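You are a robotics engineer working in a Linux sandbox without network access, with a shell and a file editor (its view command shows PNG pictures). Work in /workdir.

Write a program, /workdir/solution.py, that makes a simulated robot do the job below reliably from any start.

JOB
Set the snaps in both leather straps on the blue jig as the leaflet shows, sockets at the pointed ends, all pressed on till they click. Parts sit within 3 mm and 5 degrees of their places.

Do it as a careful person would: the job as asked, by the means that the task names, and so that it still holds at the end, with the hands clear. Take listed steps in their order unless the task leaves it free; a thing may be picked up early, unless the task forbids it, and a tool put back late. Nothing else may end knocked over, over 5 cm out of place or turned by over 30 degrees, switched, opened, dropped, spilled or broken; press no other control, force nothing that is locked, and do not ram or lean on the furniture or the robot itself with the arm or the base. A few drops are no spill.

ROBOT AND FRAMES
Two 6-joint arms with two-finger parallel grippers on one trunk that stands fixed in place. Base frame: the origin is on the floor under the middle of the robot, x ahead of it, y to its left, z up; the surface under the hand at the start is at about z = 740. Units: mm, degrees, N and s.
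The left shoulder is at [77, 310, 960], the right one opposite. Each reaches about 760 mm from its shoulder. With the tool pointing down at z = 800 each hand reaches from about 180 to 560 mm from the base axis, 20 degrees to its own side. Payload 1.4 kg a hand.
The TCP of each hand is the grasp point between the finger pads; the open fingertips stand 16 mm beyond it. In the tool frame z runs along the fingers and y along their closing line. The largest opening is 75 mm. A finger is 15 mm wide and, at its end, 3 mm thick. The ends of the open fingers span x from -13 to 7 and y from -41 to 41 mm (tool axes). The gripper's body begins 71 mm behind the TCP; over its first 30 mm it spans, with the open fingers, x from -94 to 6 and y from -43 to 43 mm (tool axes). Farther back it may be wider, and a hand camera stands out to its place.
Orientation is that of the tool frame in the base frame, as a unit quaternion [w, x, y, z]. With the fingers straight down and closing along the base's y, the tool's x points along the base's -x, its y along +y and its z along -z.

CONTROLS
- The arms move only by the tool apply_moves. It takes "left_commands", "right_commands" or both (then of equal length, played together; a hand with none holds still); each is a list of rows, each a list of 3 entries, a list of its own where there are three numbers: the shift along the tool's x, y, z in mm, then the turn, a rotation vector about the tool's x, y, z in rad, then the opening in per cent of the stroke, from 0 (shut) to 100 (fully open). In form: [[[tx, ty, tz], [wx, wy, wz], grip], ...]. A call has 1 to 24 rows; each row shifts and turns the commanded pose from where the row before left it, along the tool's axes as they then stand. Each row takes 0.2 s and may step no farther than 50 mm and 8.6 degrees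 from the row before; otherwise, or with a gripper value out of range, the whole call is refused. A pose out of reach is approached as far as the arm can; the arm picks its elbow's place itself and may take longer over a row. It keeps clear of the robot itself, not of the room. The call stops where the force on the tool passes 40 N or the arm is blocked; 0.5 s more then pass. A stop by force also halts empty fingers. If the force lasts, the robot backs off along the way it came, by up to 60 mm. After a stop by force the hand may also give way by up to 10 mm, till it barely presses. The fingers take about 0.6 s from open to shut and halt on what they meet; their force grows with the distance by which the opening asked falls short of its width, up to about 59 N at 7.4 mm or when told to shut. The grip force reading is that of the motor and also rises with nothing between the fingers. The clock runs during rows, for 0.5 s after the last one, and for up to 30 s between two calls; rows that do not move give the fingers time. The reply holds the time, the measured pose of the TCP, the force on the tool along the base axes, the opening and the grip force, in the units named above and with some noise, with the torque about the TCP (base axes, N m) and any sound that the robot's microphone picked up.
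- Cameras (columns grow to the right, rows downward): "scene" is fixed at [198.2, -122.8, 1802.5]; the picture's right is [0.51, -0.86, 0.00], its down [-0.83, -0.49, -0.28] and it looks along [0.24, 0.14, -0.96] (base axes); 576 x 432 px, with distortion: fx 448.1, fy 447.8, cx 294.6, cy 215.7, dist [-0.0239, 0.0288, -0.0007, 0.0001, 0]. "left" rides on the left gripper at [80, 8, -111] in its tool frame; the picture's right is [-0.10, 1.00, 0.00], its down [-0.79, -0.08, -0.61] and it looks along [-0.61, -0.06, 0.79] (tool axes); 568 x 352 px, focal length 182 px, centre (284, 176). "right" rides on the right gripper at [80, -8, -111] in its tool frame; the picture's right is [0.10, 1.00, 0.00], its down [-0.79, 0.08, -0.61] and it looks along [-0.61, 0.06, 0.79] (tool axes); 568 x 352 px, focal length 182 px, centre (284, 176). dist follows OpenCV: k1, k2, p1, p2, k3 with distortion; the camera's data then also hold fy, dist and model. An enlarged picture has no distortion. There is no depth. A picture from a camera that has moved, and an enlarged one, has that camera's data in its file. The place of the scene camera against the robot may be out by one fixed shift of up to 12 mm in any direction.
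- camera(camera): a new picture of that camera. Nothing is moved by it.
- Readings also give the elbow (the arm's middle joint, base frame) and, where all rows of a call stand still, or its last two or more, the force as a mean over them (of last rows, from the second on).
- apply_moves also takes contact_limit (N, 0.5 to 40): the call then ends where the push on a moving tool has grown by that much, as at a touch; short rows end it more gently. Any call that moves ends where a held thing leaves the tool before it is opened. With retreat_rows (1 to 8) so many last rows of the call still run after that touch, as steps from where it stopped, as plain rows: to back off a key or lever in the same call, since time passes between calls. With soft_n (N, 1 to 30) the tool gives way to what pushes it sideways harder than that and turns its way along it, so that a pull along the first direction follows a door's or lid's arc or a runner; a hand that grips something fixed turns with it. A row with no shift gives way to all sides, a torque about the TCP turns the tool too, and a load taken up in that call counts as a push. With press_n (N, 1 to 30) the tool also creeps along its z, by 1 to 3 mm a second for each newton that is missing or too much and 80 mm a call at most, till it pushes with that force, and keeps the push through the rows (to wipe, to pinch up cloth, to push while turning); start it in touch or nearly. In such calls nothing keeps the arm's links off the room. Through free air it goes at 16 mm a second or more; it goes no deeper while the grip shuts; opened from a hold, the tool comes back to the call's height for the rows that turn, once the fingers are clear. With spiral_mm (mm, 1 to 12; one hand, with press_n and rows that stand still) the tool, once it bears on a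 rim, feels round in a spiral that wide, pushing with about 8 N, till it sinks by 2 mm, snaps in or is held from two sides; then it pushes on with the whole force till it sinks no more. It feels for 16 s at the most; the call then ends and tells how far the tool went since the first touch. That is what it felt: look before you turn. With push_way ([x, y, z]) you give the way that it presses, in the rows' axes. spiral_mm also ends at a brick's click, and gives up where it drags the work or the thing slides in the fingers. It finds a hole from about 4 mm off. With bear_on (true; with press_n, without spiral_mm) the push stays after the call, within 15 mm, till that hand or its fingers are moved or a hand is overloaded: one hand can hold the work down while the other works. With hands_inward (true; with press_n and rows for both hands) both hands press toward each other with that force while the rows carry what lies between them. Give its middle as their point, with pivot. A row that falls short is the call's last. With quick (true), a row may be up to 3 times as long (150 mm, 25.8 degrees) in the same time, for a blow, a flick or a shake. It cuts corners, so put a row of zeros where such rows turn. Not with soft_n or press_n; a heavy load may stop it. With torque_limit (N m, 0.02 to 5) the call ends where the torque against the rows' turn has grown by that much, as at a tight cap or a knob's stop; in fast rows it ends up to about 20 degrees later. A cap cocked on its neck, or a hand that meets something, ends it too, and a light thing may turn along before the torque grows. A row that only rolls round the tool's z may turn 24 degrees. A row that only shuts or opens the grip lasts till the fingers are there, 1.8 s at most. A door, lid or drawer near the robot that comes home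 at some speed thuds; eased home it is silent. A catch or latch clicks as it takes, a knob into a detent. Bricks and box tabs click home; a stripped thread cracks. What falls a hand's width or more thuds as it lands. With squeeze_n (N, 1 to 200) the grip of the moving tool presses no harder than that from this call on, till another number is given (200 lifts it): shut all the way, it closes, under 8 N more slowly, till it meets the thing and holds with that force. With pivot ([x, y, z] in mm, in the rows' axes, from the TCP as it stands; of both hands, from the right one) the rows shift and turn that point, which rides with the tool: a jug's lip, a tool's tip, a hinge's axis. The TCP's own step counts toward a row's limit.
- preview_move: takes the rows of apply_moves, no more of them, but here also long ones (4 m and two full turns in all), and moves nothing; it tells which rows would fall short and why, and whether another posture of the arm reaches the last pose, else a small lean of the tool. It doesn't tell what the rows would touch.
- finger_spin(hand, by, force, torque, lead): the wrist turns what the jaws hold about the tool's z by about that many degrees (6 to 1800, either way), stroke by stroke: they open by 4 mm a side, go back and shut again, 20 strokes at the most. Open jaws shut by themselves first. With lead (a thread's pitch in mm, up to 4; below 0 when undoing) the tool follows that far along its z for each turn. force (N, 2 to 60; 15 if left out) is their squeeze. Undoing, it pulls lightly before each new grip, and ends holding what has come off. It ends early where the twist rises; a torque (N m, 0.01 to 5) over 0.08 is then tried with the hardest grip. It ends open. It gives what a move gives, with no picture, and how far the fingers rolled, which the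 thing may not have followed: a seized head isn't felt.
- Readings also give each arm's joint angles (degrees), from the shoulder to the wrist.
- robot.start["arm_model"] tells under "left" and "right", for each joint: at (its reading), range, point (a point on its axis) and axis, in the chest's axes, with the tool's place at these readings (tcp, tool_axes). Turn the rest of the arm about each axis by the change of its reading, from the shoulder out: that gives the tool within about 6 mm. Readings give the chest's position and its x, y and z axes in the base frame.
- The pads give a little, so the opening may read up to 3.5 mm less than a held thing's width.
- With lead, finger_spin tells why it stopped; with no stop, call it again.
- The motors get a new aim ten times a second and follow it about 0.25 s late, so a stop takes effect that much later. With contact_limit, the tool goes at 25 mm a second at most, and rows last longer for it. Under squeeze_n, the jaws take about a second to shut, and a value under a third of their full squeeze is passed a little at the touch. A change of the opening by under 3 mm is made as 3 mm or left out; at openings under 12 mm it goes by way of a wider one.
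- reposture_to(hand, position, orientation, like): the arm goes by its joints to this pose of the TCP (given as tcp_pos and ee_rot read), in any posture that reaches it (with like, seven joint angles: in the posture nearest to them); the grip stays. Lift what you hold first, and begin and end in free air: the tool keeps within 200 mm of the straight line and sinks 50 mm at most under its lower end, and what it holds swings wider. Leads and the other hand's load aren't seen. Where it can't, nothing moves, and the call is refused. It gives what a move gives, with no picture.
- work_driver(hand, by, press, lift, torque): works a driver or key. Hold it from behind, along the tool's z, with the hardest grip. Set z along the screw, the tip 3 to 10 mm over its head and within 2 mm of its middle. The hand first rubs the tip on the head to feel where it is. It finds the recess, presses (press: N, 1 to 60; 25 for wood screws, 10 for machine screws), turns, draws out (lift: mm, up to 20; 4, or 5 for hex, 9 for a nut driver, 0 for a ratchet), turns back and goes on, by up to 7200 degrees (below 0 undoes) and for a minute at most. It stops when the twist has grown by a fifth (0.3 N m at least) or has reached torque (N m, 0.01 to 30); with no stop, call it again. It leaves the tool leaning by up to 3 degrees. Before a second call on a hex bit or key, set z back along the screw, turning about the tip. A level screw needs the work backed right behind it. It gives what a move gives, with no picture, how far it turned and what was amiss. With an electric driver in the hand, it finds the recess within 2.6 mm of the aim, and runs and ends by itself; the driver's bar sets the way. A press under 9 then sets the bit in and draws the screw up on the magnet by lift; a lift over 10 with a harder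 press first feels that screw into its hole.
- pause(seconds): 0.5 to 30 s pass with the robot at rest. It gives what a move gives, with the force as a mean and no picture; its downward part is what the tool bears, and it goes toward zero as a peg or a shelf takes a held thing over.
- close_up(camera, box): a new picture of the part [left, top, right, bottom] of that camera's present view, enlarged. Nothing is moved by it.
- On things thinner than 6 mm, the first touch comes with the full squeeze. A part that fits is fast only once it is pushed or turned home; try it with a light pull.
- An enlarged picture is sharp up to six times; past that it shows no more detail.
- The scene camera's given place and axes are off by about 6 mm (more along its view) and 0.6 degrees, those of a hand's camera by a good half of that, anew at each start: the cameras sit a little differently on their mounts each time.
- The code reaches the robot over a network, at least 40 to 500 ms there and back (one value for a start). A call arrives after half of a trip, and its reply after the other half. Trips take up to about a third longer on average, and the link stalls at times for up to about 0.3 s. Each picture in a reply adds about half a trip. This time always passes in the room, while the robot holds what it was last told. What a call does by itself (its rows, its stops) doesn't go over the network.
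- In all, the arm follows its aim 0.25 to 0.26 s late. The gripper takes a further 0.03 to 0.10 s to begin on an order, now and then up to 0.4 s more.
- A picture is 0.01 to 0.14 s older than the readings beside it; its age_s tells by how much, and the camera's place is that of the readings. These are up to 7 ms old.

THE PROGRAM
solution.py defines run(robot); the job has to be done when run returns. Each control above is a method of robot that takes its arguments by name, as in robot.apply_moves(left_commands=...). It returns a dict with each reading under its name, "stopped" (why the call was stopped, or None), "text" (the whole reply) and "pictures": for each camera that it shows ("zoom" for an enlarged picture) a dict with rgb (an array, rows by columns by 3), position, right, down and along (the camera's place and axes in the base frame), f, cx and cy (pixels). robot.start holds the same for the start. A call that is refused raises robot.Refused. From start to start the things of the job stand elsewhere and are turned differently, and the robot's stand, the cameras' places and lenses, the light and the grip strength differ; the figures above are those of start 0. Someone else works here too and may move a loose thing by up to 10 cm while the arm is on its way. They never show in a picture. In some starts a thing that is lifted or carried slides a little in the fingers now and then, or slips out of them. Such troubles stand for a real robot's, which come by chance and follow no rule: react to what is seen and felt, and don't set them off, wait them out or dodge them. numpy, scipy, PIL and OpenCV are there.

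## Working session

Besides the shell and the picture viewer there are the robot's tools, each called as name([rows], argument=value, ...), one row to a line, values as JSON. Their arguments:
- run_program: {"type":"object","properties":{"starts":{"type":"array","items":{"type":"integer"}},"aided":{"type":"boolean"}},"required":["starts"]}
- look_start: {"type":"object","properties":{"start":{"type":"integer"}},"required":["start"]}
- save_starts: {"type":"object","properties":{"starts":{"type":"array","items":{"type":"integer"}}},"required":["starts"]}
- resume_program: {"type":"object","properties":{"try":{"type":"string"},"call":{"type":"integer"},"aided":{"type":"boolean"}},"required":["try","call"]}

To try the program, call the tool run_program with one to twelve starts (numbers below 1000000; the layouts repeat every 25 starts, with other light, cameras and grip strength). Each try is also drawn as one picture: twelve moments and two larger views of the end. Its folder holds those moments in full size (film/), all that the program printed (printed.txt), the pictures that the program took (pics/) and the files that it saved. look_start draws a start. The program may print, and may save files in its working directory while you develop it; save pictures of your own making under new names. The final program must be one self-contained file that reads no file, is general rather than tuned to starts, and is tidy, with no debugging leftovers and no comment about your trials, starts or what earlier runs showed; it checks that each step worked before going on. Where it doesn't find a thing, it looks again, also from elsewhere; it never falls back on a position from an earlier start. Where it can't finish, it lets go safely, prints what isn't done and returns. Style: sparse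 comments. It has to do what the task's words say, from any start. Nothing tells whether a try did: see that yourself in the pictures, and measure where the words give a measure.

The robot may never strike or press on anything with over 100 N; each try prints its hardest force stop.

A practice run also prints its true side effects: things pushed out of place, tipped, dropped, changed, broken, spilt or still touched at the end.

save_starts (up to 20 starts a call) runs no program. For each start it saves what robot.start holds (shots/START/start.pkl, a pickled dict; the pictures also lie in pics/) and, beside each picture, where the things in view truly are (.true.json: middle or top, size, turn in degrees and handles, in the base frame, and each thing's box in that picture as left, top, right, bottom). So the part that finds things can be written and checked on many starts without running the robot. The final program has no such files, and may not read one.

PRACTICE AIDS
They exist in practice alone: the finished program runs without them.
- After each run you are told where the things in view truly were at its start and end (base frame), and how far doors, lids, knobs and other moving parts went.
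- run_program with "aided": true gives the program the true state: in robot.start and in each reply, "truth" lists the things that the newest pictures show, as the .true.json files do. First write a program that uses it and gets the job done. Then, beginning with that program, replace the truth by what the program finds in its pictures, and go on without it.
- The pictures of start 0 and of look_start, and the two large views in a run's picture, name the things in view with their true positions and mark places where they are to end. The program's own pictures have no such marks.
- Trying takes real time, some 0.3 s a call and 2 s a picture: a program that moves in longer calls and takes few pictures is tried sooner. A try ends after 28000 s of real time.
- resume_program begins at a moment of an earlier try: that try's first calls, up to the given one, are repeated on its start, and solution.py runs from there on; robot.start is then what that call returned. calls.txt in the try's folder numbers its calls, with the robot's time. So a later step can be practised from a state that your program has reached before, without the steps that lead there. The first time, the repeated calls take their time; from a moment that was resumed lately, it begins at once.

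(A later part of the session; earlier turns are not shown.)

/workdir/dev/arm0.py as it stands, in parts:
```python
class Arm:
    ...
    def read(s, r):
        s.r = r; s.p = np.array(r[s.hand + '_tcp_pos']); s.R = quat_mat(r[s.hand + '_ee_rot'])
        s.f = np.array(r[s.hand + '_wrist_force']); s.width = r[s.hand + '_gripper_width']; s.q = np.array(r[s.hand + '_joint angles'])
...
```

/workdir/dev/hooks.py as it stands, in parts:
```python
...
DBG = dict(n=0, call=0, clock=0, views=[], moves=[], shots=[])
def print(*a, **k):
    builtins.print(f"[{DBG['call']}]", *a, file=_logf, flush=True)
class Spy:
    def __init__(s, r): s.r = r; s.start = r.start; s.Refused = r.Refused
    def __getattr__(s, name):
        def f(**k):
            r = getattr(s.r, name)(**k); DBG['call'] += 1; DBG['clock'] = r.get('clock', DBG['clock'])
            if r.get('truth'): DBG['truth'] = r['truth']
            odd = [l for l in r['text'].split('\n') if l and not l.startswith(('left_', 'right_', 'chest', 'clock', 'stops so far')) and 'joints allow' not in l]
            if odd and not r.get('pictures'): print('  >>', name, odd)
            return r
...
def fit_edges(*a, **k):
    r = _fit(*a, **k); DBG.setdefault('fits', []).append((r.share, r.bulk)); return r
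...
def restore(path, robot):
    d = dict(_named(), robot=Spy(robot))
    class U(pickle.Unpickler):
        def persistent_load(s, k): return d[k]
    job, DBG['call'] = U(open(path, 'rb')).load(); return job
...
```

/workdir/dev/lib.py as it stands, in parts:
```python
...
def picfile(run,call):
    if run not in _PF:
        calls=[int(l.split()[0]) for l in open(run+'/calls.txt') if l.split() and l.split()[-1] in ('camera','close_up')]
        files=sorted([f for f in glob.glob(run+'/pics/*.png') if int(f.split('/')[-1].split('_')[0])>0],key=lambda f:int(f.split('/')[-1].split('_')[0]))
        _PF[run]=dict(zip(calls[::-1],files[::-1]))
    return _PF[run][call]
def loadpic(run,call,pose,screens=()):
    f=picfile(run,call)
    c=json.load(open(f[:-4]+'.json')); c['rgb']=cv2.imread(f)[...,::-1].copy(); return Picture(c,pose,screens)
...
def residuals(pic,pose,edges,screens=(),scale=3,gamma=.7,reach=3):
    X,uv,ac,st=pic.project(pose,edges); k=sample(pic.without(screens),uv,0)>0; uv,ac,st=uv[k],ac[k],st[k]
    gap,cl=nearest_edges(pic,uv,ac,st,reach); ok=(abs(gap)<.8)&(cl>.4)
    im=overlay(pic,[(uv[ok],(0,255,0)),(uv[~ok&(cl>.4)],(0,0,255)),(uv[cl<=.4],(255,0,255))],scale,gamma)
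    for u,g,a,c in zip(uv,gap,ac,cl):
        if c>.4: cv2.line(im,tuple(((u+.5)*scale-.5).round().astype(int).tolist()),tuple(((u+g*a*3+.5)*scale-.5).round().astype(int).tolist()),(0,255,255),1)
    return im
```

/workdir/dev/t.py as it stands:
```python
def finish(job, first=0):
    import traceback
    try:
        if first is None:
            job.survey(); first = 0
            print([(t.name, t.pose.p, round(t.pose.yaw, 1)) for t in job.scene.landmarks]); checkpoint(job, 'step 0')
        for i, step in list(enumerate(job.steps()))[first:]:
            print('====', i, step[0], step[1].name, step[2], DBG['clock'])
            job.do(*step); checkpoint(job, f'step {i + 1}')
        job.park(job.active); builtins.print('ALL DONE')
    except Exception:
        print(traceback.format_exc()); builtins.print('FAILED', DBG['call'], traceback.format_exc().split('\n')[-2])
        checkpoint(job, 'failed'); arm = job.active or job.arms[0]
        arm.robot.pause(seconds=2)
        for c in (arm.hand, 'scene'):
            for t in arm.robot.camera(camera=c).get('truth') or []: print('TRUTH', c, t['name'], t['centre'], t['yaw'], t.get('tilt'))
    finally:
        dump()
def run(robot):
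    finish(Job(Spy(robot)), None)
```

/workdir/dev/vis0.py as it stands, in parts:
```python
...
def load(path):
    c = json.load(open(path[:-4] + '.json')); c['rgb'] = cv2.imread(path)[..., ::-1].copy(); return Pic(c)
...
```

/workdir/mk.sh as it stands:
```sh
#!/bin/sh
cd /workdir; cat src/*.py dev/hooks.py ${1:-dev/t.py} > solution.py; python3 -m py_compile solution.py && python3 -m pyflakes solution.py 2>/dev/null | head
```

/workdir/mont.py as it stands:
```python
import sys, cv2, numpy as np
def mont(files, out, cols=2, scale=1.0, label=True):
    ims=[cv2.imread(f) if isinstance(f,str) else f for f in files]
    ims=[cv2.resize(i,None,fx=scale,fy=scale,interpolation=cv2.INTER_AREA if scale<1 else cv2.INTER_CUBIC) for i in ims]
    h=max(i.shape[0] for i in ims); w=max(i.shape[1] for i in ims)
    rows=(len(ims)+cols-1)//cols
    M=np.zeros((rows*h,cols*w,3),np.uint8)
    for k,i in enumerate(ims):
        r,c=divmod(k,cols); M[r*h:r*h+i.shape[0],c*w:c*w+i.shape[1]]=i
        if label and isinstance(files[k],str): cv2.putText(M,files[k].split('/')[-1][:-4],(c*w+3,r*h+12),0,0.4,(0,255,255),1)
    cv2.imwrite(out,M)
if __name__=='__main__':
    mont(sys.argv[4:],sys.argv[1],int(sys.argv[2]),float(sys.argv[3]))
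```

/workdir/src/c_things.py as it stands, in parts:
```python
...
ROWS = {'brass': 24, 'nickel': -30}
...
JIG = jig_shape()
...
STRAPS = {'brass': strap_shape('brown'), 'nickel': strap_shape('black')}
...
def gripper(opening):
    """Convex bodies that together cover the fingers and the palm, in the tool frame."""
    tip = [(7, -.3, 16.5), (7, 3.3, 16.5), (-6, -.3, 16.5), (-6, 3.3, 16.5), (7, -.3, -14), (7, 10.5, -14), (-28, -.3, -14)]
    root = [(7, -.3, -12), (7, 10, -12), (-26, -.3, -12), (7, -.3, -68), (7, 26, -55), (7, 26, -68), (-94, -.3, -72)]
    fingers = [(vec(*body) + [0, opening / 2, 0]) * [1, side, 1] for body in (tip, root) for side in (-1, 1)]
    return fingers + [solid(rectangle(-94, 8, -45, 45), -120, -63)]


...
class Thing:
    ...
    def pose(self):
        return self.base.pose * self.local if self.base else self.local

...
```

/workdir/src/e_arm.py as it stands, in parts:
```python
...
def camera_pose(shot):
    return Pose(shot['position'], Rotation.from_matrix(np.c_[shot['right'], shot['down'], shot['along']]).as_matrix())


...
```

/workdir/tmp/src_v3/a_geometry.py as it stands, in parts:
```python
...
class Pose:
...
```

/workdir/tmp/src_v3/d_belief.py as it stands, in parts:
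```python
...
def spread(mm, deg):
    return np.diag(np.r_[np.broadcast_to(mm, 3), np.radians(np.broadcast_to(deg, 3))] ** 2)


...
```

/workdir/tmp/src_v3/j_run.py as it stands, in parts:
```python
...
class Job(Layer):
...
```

View /workdir/tmp/a.png

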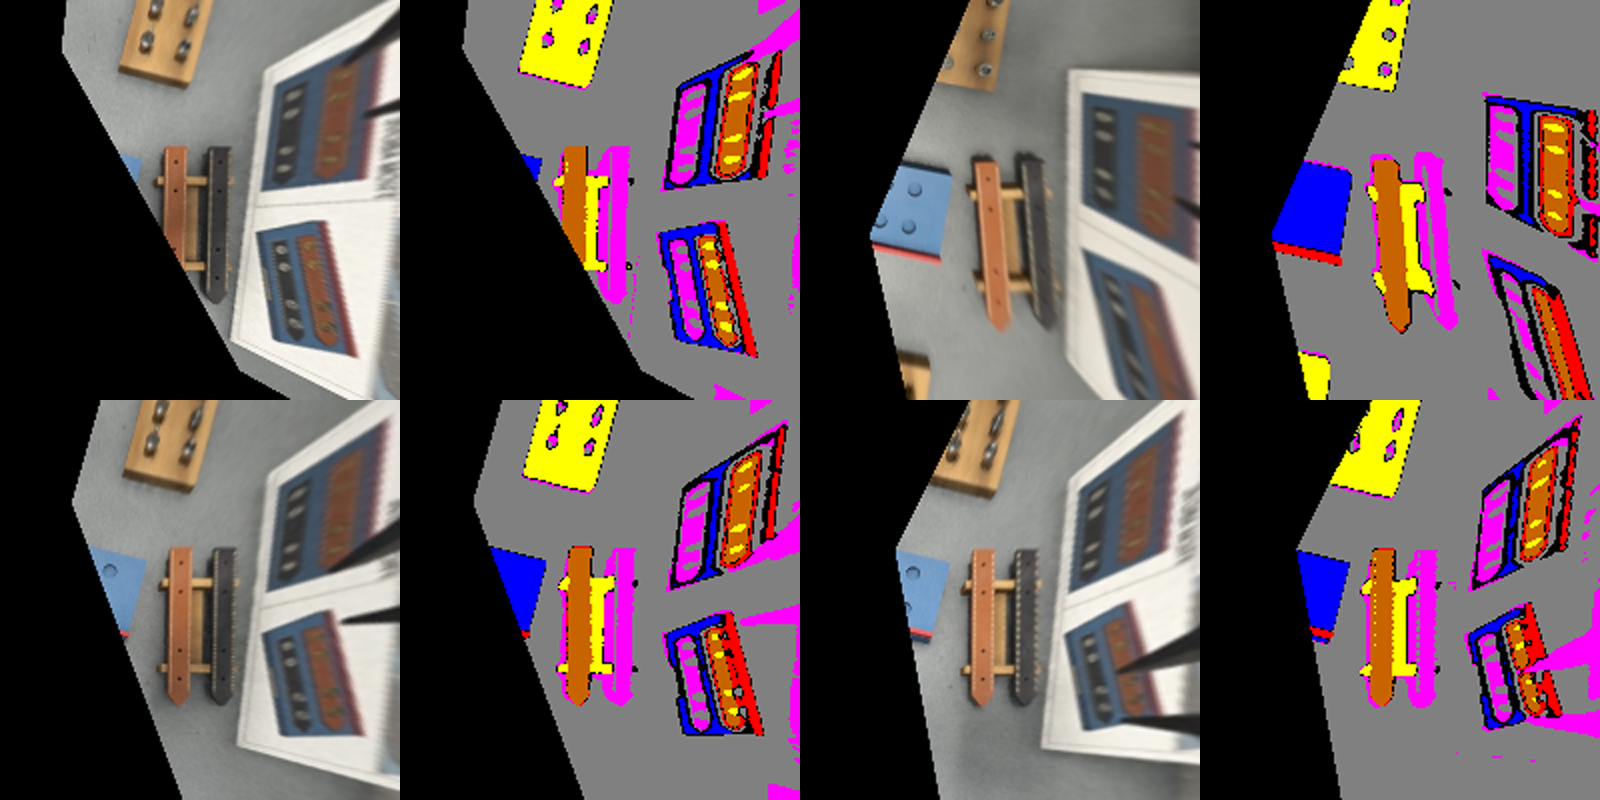

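```bash
cd /workdir && python3 - <<'E'
s=open('dev/hooks.py').read()
s=s.replace("            if r.get('truth'): DBG['truth'] = r['truth']\n","""            DBG.setdefault('replies', {})[DBG['call']] = (name, k, {a: ({c: {x: y for x, y in p.items() if x != 'rgb'} for c, p in b.items()} if a == 'pictures' else b) for a, b in r.items()})
""")
s=s.replace("s.Refused = r.Refused\n","s.Refused = r.Refused; DBG.setdefault('start', r.start)\n")
open('dev/hooks.py','w').write(s)
open('dev/replay.py','w').write('''import sys,os; sys.path.insert(0,'/workdir/dev')
exec(open('/workdir/dev/lib.py').read())
os.makedirs('/workdir/tmp/rp',exist_ok=True); os.system('rm -rf /workdir/tmp/rp/dbg'); os.chdir('/workdir/tmp/rp')
exec(open('/workdir/dev/hooks.py').read()); exec(open('/workdir/dev/t.py').read())
class End(BaseException): pass
class Fake:
    Refused=Exception
    def __init__(s,run,until=10**9):
        s.run='/workdir/runs/'+run; s.D=pickle.load(open(s.run+'/log.pkl','rb')); s.start=s.D['start']; s.until=until
    def __getattr__(s,name):
        def f(**k):
            n=DBG['call']+1
            if n>s.until or n not in s.D['replies']: raise End()
            was,_,r=s.D['replies'][n]
            if was!=name: builtins.print('DIVERGED at',n,was,name); raise End()
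            for p in r.get('pictures',{}).values():
                if name in ('camera','close_up'): p['rgb']=cv2.imread(picfile(s.run,n))[...,::-1].copy()
            return r
        return f
def replay(run,ck,step,until):
    fake=Fake(run,until); job=restore(f'{fake.run}/ck_{ck}.pkl',fake) if ck else Job(Spy(fake))
    try: finish(job,step)
    except End: pass
    return job
def truth(run,call):
    return {(t['name'],i):(t['centre'],t['yaw'],t.get('tilt')) for i,t in enumerate(pickle.load(open('/workdir/runs/'+run+'/log.pkl','rb'))['replies'][call][2].get('truth') or [])}
''')
E
sed -n '/==== 14/,$p' runs/027_start6/log.txt | grep -v aside | head -50 | cut -c1-170
```

```text
[572] ==== 14 nickel socket (-85, -30, 3.8) 793.2
[572] pick nickel socket right 10
[576]    reg r board seek True 0.99/1.00 [-0.85 -0.48  1.16  0.29 -0.47 -0.13]
[579]    settle 2.5 2 [-0.01  0.15  0.47] room 38
[580]    reg r board track True 0.99/1.00 [ 0.12 -0.46 -0.03  0.15 -0.2   0.08]
[581]    measure nickel socket slide 0.5 [-0.37 -0.43  0.84] tilt -0.4 bulk 0.83
[582]    settle (1.4, 1.4, 1) 1 [ 1.16 -0.21  0.25] room 39
[583]    reg r board track True 0.97/0.99 [-0.08  0.74 -0.04  0.03 -0.08  0.02]
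[583]    settle (1.4, 1.4, 1) 0 [1.   0.33 0.32] room 39
[583]  at [0.99 0.22 0.31]
[584]  shut 17.8
[585]    reg r board track True 0.99/1.00 [ 0.06 -0.2  -0.01  0.01 -0.03 -0.01]
[586]  held [-0.06  0.41 -0.  ] [ 3.    0.18 19.16] [ 1.   -0.16  0.3 ]
[590]    reg r jig seek False 0.44/0.68 0.44/0.68 0.18/0.36 [0. 0. 0. 0. 0. 0.]
[592]    reg r jig seek True 0.71/0.81 [ 0.16 -0.46  0.32 -0.01  0.34  0.14]
[594]    reg r jig track False 0.31/0.64 [0. 0. 0. 0. 0. 0.]
[596]    reg r jig seek True 0.71/0.81 [0.06 0.04 0.23 0.01 0.26 0.18]
[598]    reg r jig track True 0.52/0.78 [ 0.45 -0.6  -0.91 -0.29 -0.24 -0.17]
[599]    settle 2.5 1 [-1.59 -1.46 -1.39] room 42
[600]    reg r jig track False 0.34/0.65 [0. 0. 0. 0. 0. 0.]
[600] SETBACK the jig is not where it was
[603]    reg r jig seek False 0.35/0.63 0.35/0.65 0.13/0.33 [0. 0. 0. 0. 0. 0.]
[605]    reg r jig seek True 0.71/0.81 [0.02 0.63 0.5  0.04 0.28 0.23]
[607]    reg r jig track False 0.33/0.64 [0. 0. 0. 0. 0. 0.]
[609]    reg r jig seek True 0.70/0.80 0.70/0.80 0.32/0.44 0.18/0.49 0.10/0.43 [0.02 0.37 0.68 0.02 0.25 0.17]
[611]    reg r jig track False 0.33/0.63 [0. 0. 0. 0. 0. 0.]
[613]    reg r jig seek True 0.71/0.81 [ 0.37 -0.05  0.61  0.03  0.25  0.16]
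[615]    reg r jig track False 0.30/0.61 [0. 0. 0. 0. 0. 0.]
[617]    reg r jig seek True 0.70/0.80 0.69/0.80 0.32/0.46 0.17/0.50 0.16/0.41 [ 0.25  0.23 -0.01  0.04  0.27  0.16]
[617] SETBACK the right hand does not get to its place
[619]    reg r jig seek False 0.29/0.58 0.33/0.64 0.18/0.35 [0. 0. 0. 0. 0. 0.]
[621]    reg r jig seek True 0.67/0.77 0.69/0.79 0.32/0.45 0.18/0.49 0.05/0.38 [-0.23  0.33 -0.    0.    0.19  0.19]
[623]    reg r jig track False 0.22/0.57 [0. 0. 0. 0. 0. 0.]
[625]    reg r jig seek True 0.69/0.79 0.68/0.78 0.29/0.43 0.09/0.47 0.02/0.40 [-0.06  0.27  0.2   0.04  0.26  0.18]
[627]    reg r jig track False 0.23/0.61 [0. 0. 0. 0. 0. 0.]
[629]    reg r jig seek True 0.72/0.82 [0.29 0.12 0.29 0.01 0.24 0.12]
[631]    reg r jig track False 0.28/0.60 [0. 0. 0. 0. 0. 0.]
[633]    reg r jig seek True 0.67/0.78 0.68/0.78 0.32/0.46 0.13/0.47 0.15/0.42 [ 0.02  0.25  0.23 -0.02  0.13  0.17]
[633] SETBACK the right hand does not get to its place
[635]    reg r jig seek False 0.41/0.68 0.37/0.67 0.19/0.38 [0. 0. 0. 0. 0. 0.]
[637]    reg r jig seek True 0.69/0.79 0.71/0.80 0.31/0.46 0.14/0.48 0.15/0.42 [-0.11  0.11  0.13 -0.    0.16  0.14]
[639]    reg r jig track False 0.25/0.60 [0. 0. 0. 0. 0. 0.]
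[641]    reg r jig seek True 0.71/0.81 [0.19 0.09 0.24 0.02 0.2  0.13]
[643]    reg r jig track False 0.36/0.64 [0. 0. 0. 0. 0. 0.]
[645]    reg r jig seek True 0.68/0.78 0.72/0.83 0.32/0.46 0.17/0.52 0.05/0.36 [-0.16  0.32  0.31 -0.03  0.17  0.14]
[647]    reg r jig track False 0.39/0.64 [0. 0. 0. 0. 0. 0.]
[649]    reg r jig seek True 0.68/0.78 0.71/0.81 0.31/0.45 0.06/0.48 0.07/0.40 [-0.16  0.34  0.25  0.01  0.14  0.12]
[649] SETBACK the right hand does not get to its place
[651]    reg r jig seek False 0.39/0.68 0.38/0.68 0.14/0.33 [0. 0. 0. 0. 0. 0.]
[653]    reg r jig seek True 0.69/0.79 0.69/0.78 0.34/0.45 0.10/0.50 0.05/0.37 [-0.1  -0.04  0.52  0.01  0.15  0.12]
```

```bash
cd /workdir && cat >> dev/lib.py <<'E'
_LOG={}
def runlog(run):
    if run not in _LOG: _LOG[run]=pickle.load(open(run+'/log.pkl','rb'))
    return _LOG[run]
def camjson(run,call): return camera_pose(json.load(open(picfile(run,call)[:-4]+'.json')))
def view(run,call,thing='jig'):
    """picture in the thing's frame, from the nearest logged fit"""
    D=runlog(run); v=min((v for v in D['views'] if v['thing']==thing and not v.get('held')),key=lambda v:abs(v['call']-call))
    read=Pose(*v['read']); rm=read.inv*camjson(run,v['call']); now=camjson(run,call)*rm.inv
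    tool=(read*Pose(*v['rel'])).inv*now
    return loadpic(run,call,tool*Pose(*v['mount']),[tool(b) for b in gripper(v['w'])])
STRAP_SCREENS=[Pose((0,y,3.8))(STRAPS[m].corners) for m,y in ROWS.items()]
E
cat > tmp/x.py <<'E'
import sys; sys.path.insert(0,'/workdir/dev')
exec(open('/workdir/dev/lib.py').read())
ims=[]
for run,call in (('runs/027_start6',594),('runs/027_start6',592)):
    pic=view(run,call); f=fit_edges(pic,JIG.edges,Pose(),spread(2,.4),STRAP_SCREENS); print(f.share,f.bulk,f.pose.p)
    ims.append(residuals(pic,f.pose,JIG.edges,STRAP_SCREENS,3)[:720])
mont(ims,'tmp/a.png',1)
E
python3 tmp/x.py
```

```text
0.16693267164554396 0.5895953757225434 [ 2.53 -0.09 -2.61]
0.6995818672856197 0.7877358490566038 [-0.07  0.03 -0.11]
```

View /workdir/tmp/a.png

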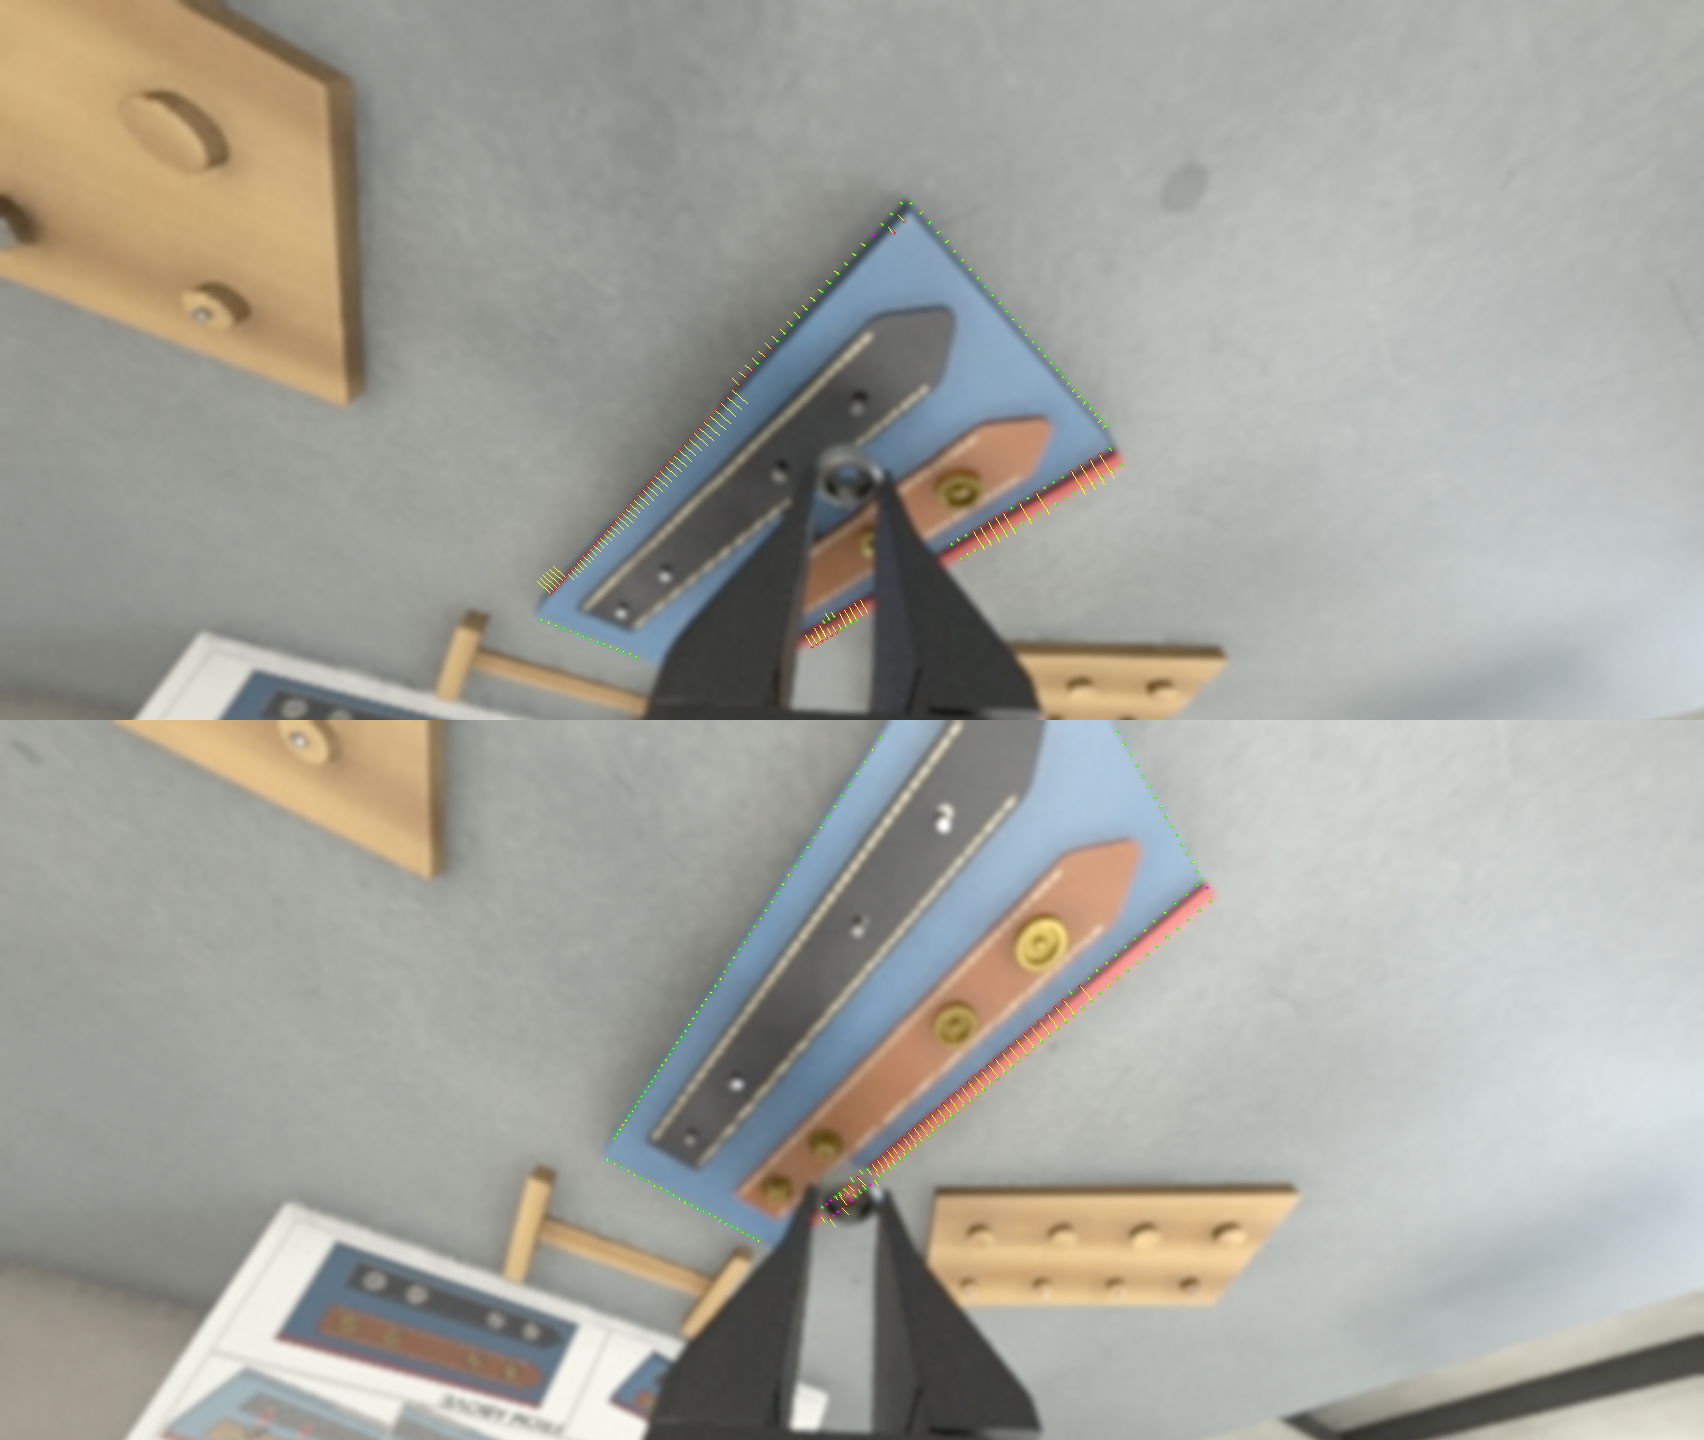

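```bash
cd /workdir && sed -n '/==== 8/,$p' runs/027_start8/log.txt | grep "strap over\|STRAP\|plan\|edge grip" | head -24 | cut -c1-120; sed -n '/==== 8/,$p' runs/027_start8/log.txt | grep "jig" | head -24 | cut -c1-120;  sed -n '/==== 6/,$p' runs/027_start16/log.txt | grep -v "aside\|settle" | sed -n '8,60p' | cut -c1-130
```

```text
[323] plan left -40 [ 360.  -280.   743.5] -90.00000000000001
[349] plan edges right 0 [-16.87   0.    13.3 ] None
[362] edge grip 30.7 False [0. 0. 0.] [0. 0. 0.]
[371]  strap over [-83.31   1.6   14.23  86.69   1.45  14.83]
[374]  STRAP down [-84.58   0.56  10.65  85.42   0.43   9.81]
[381]  strap over [-82.96   2.27  15.1   87.03   2.11  16.75]
[384]  STRAP down [-84.46   1.29  10.55  85.54   1.18  10.73]
[389]  strap over [-83.37   1.49  15.18  86.62   0.8   16.64]
[392]  STRAP down [-85.02   0.27  10.45  84.98  -0.31  10.19]
[399]  strap over [-83.35   1.53  14.83  86.65   1.85  15.86]
[402]  STRAP down [-83.95   1.    10.7   86.05   1.33  10.33]
[405]  strap over [-83.58   1.46  14.62  86.41   1.61  16.52]
[408]  STRAP down [-84.78   0.61  10.47  85.22   0.73  10.73]
[411]  strap over [-82.79   1.86  15.67  87.21   1.87  17.21]
[414]  STRAP down [-83.88   0.85  10.57  86.12   0.83  10.54]
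[424]  strap over [-82.35   2.19  15.11  87.64   1.88  17.18]
[427]  STRAP down [-84.21   0.96  10.41  85.79   0.68  10.59]
[431]  strap over [-83.25   1.3   14.74  86.75   1.32  15.9 ]
[434]  STRAP down [-84.34   0.36  10.64  85.66   0.42  10.72]
[438]  strap over [-83.14   2.02  15.58  86.85   1.91  16.68]
[441]  STRAP down [-84.33   1.1   10.76  85.67   0.95  10.53]
[445]  strap over [-83.52   0.94  15.    86.48   1.5   15.47]
[448]  STRAP down [-84.51   0.12  10.86  85.49   0.63  10.2 ]
[452]  strap over [-82.95   1.96  14.87  87.03   1.61  17.03]
[328]    reg l jig aside True 0.71/0.76 [-0.14  1.1   0.33  0.05 -0.1  -0.23]
[365]    reg r jig seek True 0.63/0.86 0.12/0.69 0.29/0.45 0.16/0.74 0.17/0.45 [-0.09 -0.75 -0.88 -0.   -0.08 -0.11]
[367]    reg r jig track True 0.72/0.82 [ 0.25 -0.06 -1.36  0.06  0.34 -0.08]
[371]    reg r jig track True 0.67/0.82 [-0.19 -0.04 -0.29  0.17  0.1   0.01]
[374]    reg r jig track True 0.76/0.83 [-0.04 -0.07  0.42  0.14  0.01 -0.01]
[377]    reg r jig track True 0.53/0.81 [ 0.43 -1.06 -0.19 -0.    0.05 -0.09]
[381]    reg r jig track True 0.71/0.81 [ 0.1   0.39 -0.02  0.07  0.01 -0.02]
[384]    reg r jig track True 0.55/0.81 [ 0.06 -0.11  0.07  0.06  0.01 -0.01]
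[389]    reg r jig track True 0.63/0.80 [-0.07 -0.12 -0.03  0.02  0.01 -0.01]
[392]    reg r jig track True 0.51/0.81 [-0.15  0.35  0.2   0.02 -0.03  0.05]
[399]    reg r jig track True 0.72/0.80 [-0.18  0.1  -0.47  0.11 -0.    0.02]
[402]    reg r jig track True 0.62/0.83 [ 0.08 -0.24  0.56  0.06  0.   -0.03]
[405]    reg r jig track True 0.74/0.81 [ 0.14 -0.51 -0.54  0.03  0.01 -0.01]
[408]    reg r jig track True 0.74/0.82 [-0.02  0.38  0.29  0.06  0.01 -0.02]
[411]    reg r jig track True 0.71/0.80 [-0.21  0.04 -0.36  0.02  0.    0.02]
[414]    reg r jig track True 0.62/0.80 [0.07 0.12 0.23 0.05 0.01 0.04]
[418]    reg r jig seek True 0.66/0.76 0.14/0.61 0.10/0.55 0.21/0.59 0.12/0.48 [-0.45 -0.24 -1.05 -0.    0.03  0.07]
[420]    reg r jig track True 0.51/0.80 [ 0.2  -0.34  0.31  0.04  0.07 -0.09]
[424]    reg r jig track True 0.71/0.80 [ 0.04 -0.   -0.42  0.08 -0.   -0.03]
[427]    reg r jig track True 0.62/0.81 [ 0.06 -0.38  0.57  0.06  0.01 -0.06]
[431]    reg r jig track True 0.74/0.82 [ 0.33 -0.45 -0.36  0.07 -0.01 -0.05]
[434]    reg r jig track True 0.75/0.82 [ 0.09 -0.03  0.11  0.05 -0.03  0.  ]
[438]    reg r jig track True 0.61/0.78 [ 0.18 -0.2  -0.15  0.04  0.05 -0.01]
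[441]    reg r jig track True 0.73/0.81 [ 0.06  0.16  0.21  0.06 -0.02  0.01]
[259]  shut 3.2
[260]    reg r board track True 0.91/0.97 [-0.18  0.18  0.15 -0.02  0.12 -0.05]
[261]  held [0.37 0.74 0.  ] [ 7.66  0.49 23.47] [ 1.33 -0.25  1.12]
[265]    reg r jig seek True 0.54/0.75 0.10/0.77 0.11/0.43 0.05/0.56 0.11/0.36 [ 0.17 -3.11 -0.46  0.4   0.05  0.46]
[268]    reg r jig track True 0.32/0.73 [-0.6   0.58 -1.02  0.17 -0.1   0.04]
[269]    measure nickel cap slide 0.1 [-0.83  0.03  0.57] tilt 0.1 bulk 0.82
[271]    reg r jig track True 0.29/0.77 [-0.19 -0.59 -0.1   0.2   0.04  0.11]
[273]    reg r jig track True 0.36/0.80 [-0.16 -0.08 -0.23  0.05 -0.02  0.04]
[273]  over [2.43 0.99 9.55]
[274]  down [0.08 0.27 2.77]
[275]    reg r jig track True 0.36/0.82 [ 0.08 -0.13  0.23  0.08 -0.01  0.01]
[276]    measure nickel cap slide 0.1 [-0.01 -0.04  0.1 ] tilt -0.1 bulk 0.88
[276]  SEEN nickel cap right [ 0.58 -0.16  3.02] lean 24
[279]    reg r jig track True 0.34/0.74 [-1.3   0.87 -0.46  0.14  0.07  0.08]
[280]  lies [ 2.36 -2.67 -0.  ]
[280] SETBACK the nickel cap does not lie in its pocket
[280] pick nickel cap right 24
[283]    reg r jig seek True 0.66/0.81 0.75/0.82 0.32/0.38 0.01/0.55 0.01/0.30 [-0.94 -0.19 -0.44  0.06  0.09  0.09]
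[286]    reg r jig track True 0.60/0.72 [-0.37 -2.59  0.77  0.11  0.01  0.08]
[287]    measure nickel cap slide 0.7 [-0.3  -0.63  0.  ] tilt -0.0 bulk 0.49
[289]    reg r jig track True 0.53/0.70 [-0.31 -0.63 -0.63 -0.   -0.01 -0.03]
[289]  at [ 0.72 -0.48  0.28]
[290]  shut 3.2
[291]    reg r jig track True 0.33/0.72 [-0.19  0.03  0.15  0.12 -0.05 -0.02]
[292]  held [-1.01 -0.79  0.  ] [ 8.44  0.39 22.7 ] [2.04 0.36 0.7 ]
[296]    reg r jig seek True 0.64/0.82 0.67/0.79 0.37/0.44 0.07/0.59 0.04/0.31 [-0.68 -1.06  0.37 -0.16 -0.02 -0.16]
[298]    reg r jig track True 0.66/0.81 [-0.12  0.58 -0.63  0.15 -0.07  0.09]
[299]    measure nickel cap slide 0.1 [-0.59 -0.06  0.47] tilt -0.1 bulk 0.86
[304]    reg r jig track True 0.46/0.79 [-0.9  -1.15 -0.12  0.15 -0.03  0.03]
[311]    reg r jig track True 0.42/0.75 [-0.22  0.07 -0.24  0.09 -0.04 -0.01]
[316]    reg r jig track True 0.43/0.82 [-0.33  0.24  0.33  0.09 -0.01  0.01]
[316]  over [2.3  0.89 8.92]
[317]  down [1.76 0.7  3.44]
[318]    reg r jig track True 0.34/0.80 [ 0.16 -0.09  0.17  0.08 -0.05 -0.01]
[319]    measure nickel cap slide 0.0 [0.04 0.   0.07] tilt 0.1 bulk 0.86
[319]  SEEN nickel cap right [ 2.66 -0.1   3.48] lean 25
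[323]    reg r jig track True 0.36/0.79 [ 0.02 -0.48 -0.19  0.03 -0.01 -0.02]
[323]  over [2.25 0.08 9.  ]
[324]  down [0.52 0.03 2.71]
[325]    reg r jig track True 0.25/0.72 [ 0.08 -0.62  0.29  0.08  0.03 -0.01]
[326]    measure nickel cap slide 0.1 [0.01 0.   0.09] tilt -0.2 bulk 0.87
[326]  SEEN nickel cap right [ 0.8  -0.82  3.03] lean 25
[329]    reg r jig track True 0.32/0.75 [-0.52  0.48 -0.45 -0.   -0.    0.03]
[329]  over [2.2  0.85 7.87]
[330]  down [1.47 1.05 3.32]
[331]    reg r jig track True 0.38/0.74 [ 0.24 -0.41  0.4   0.09  0.01  0.  ]
[332]    measure nickel cap slide 0.0 [0.03 0.04 0.04] tilt 0.1 bulk 0.87
[332]  SEEN nickel cap right [2.17 0.15 3.89] lean 25
[337]    reg r jig track True 0.35/0.75 [-0.21 -1.01 -0.88  0.03  0.06 -0.03]
[339]    reg r jig track True 0.35/0.78 [-0.08  0.19  0.    0.03  0.   -0.  ]
[339]  over [1.84 0.57 8.95]
[340]  down [-0.27  0.13  2.78]
[341]    reg r jig track True 0.39/0.80 [ 0.16 -0.28  0.28  0.08 -0.01  0.01]
```

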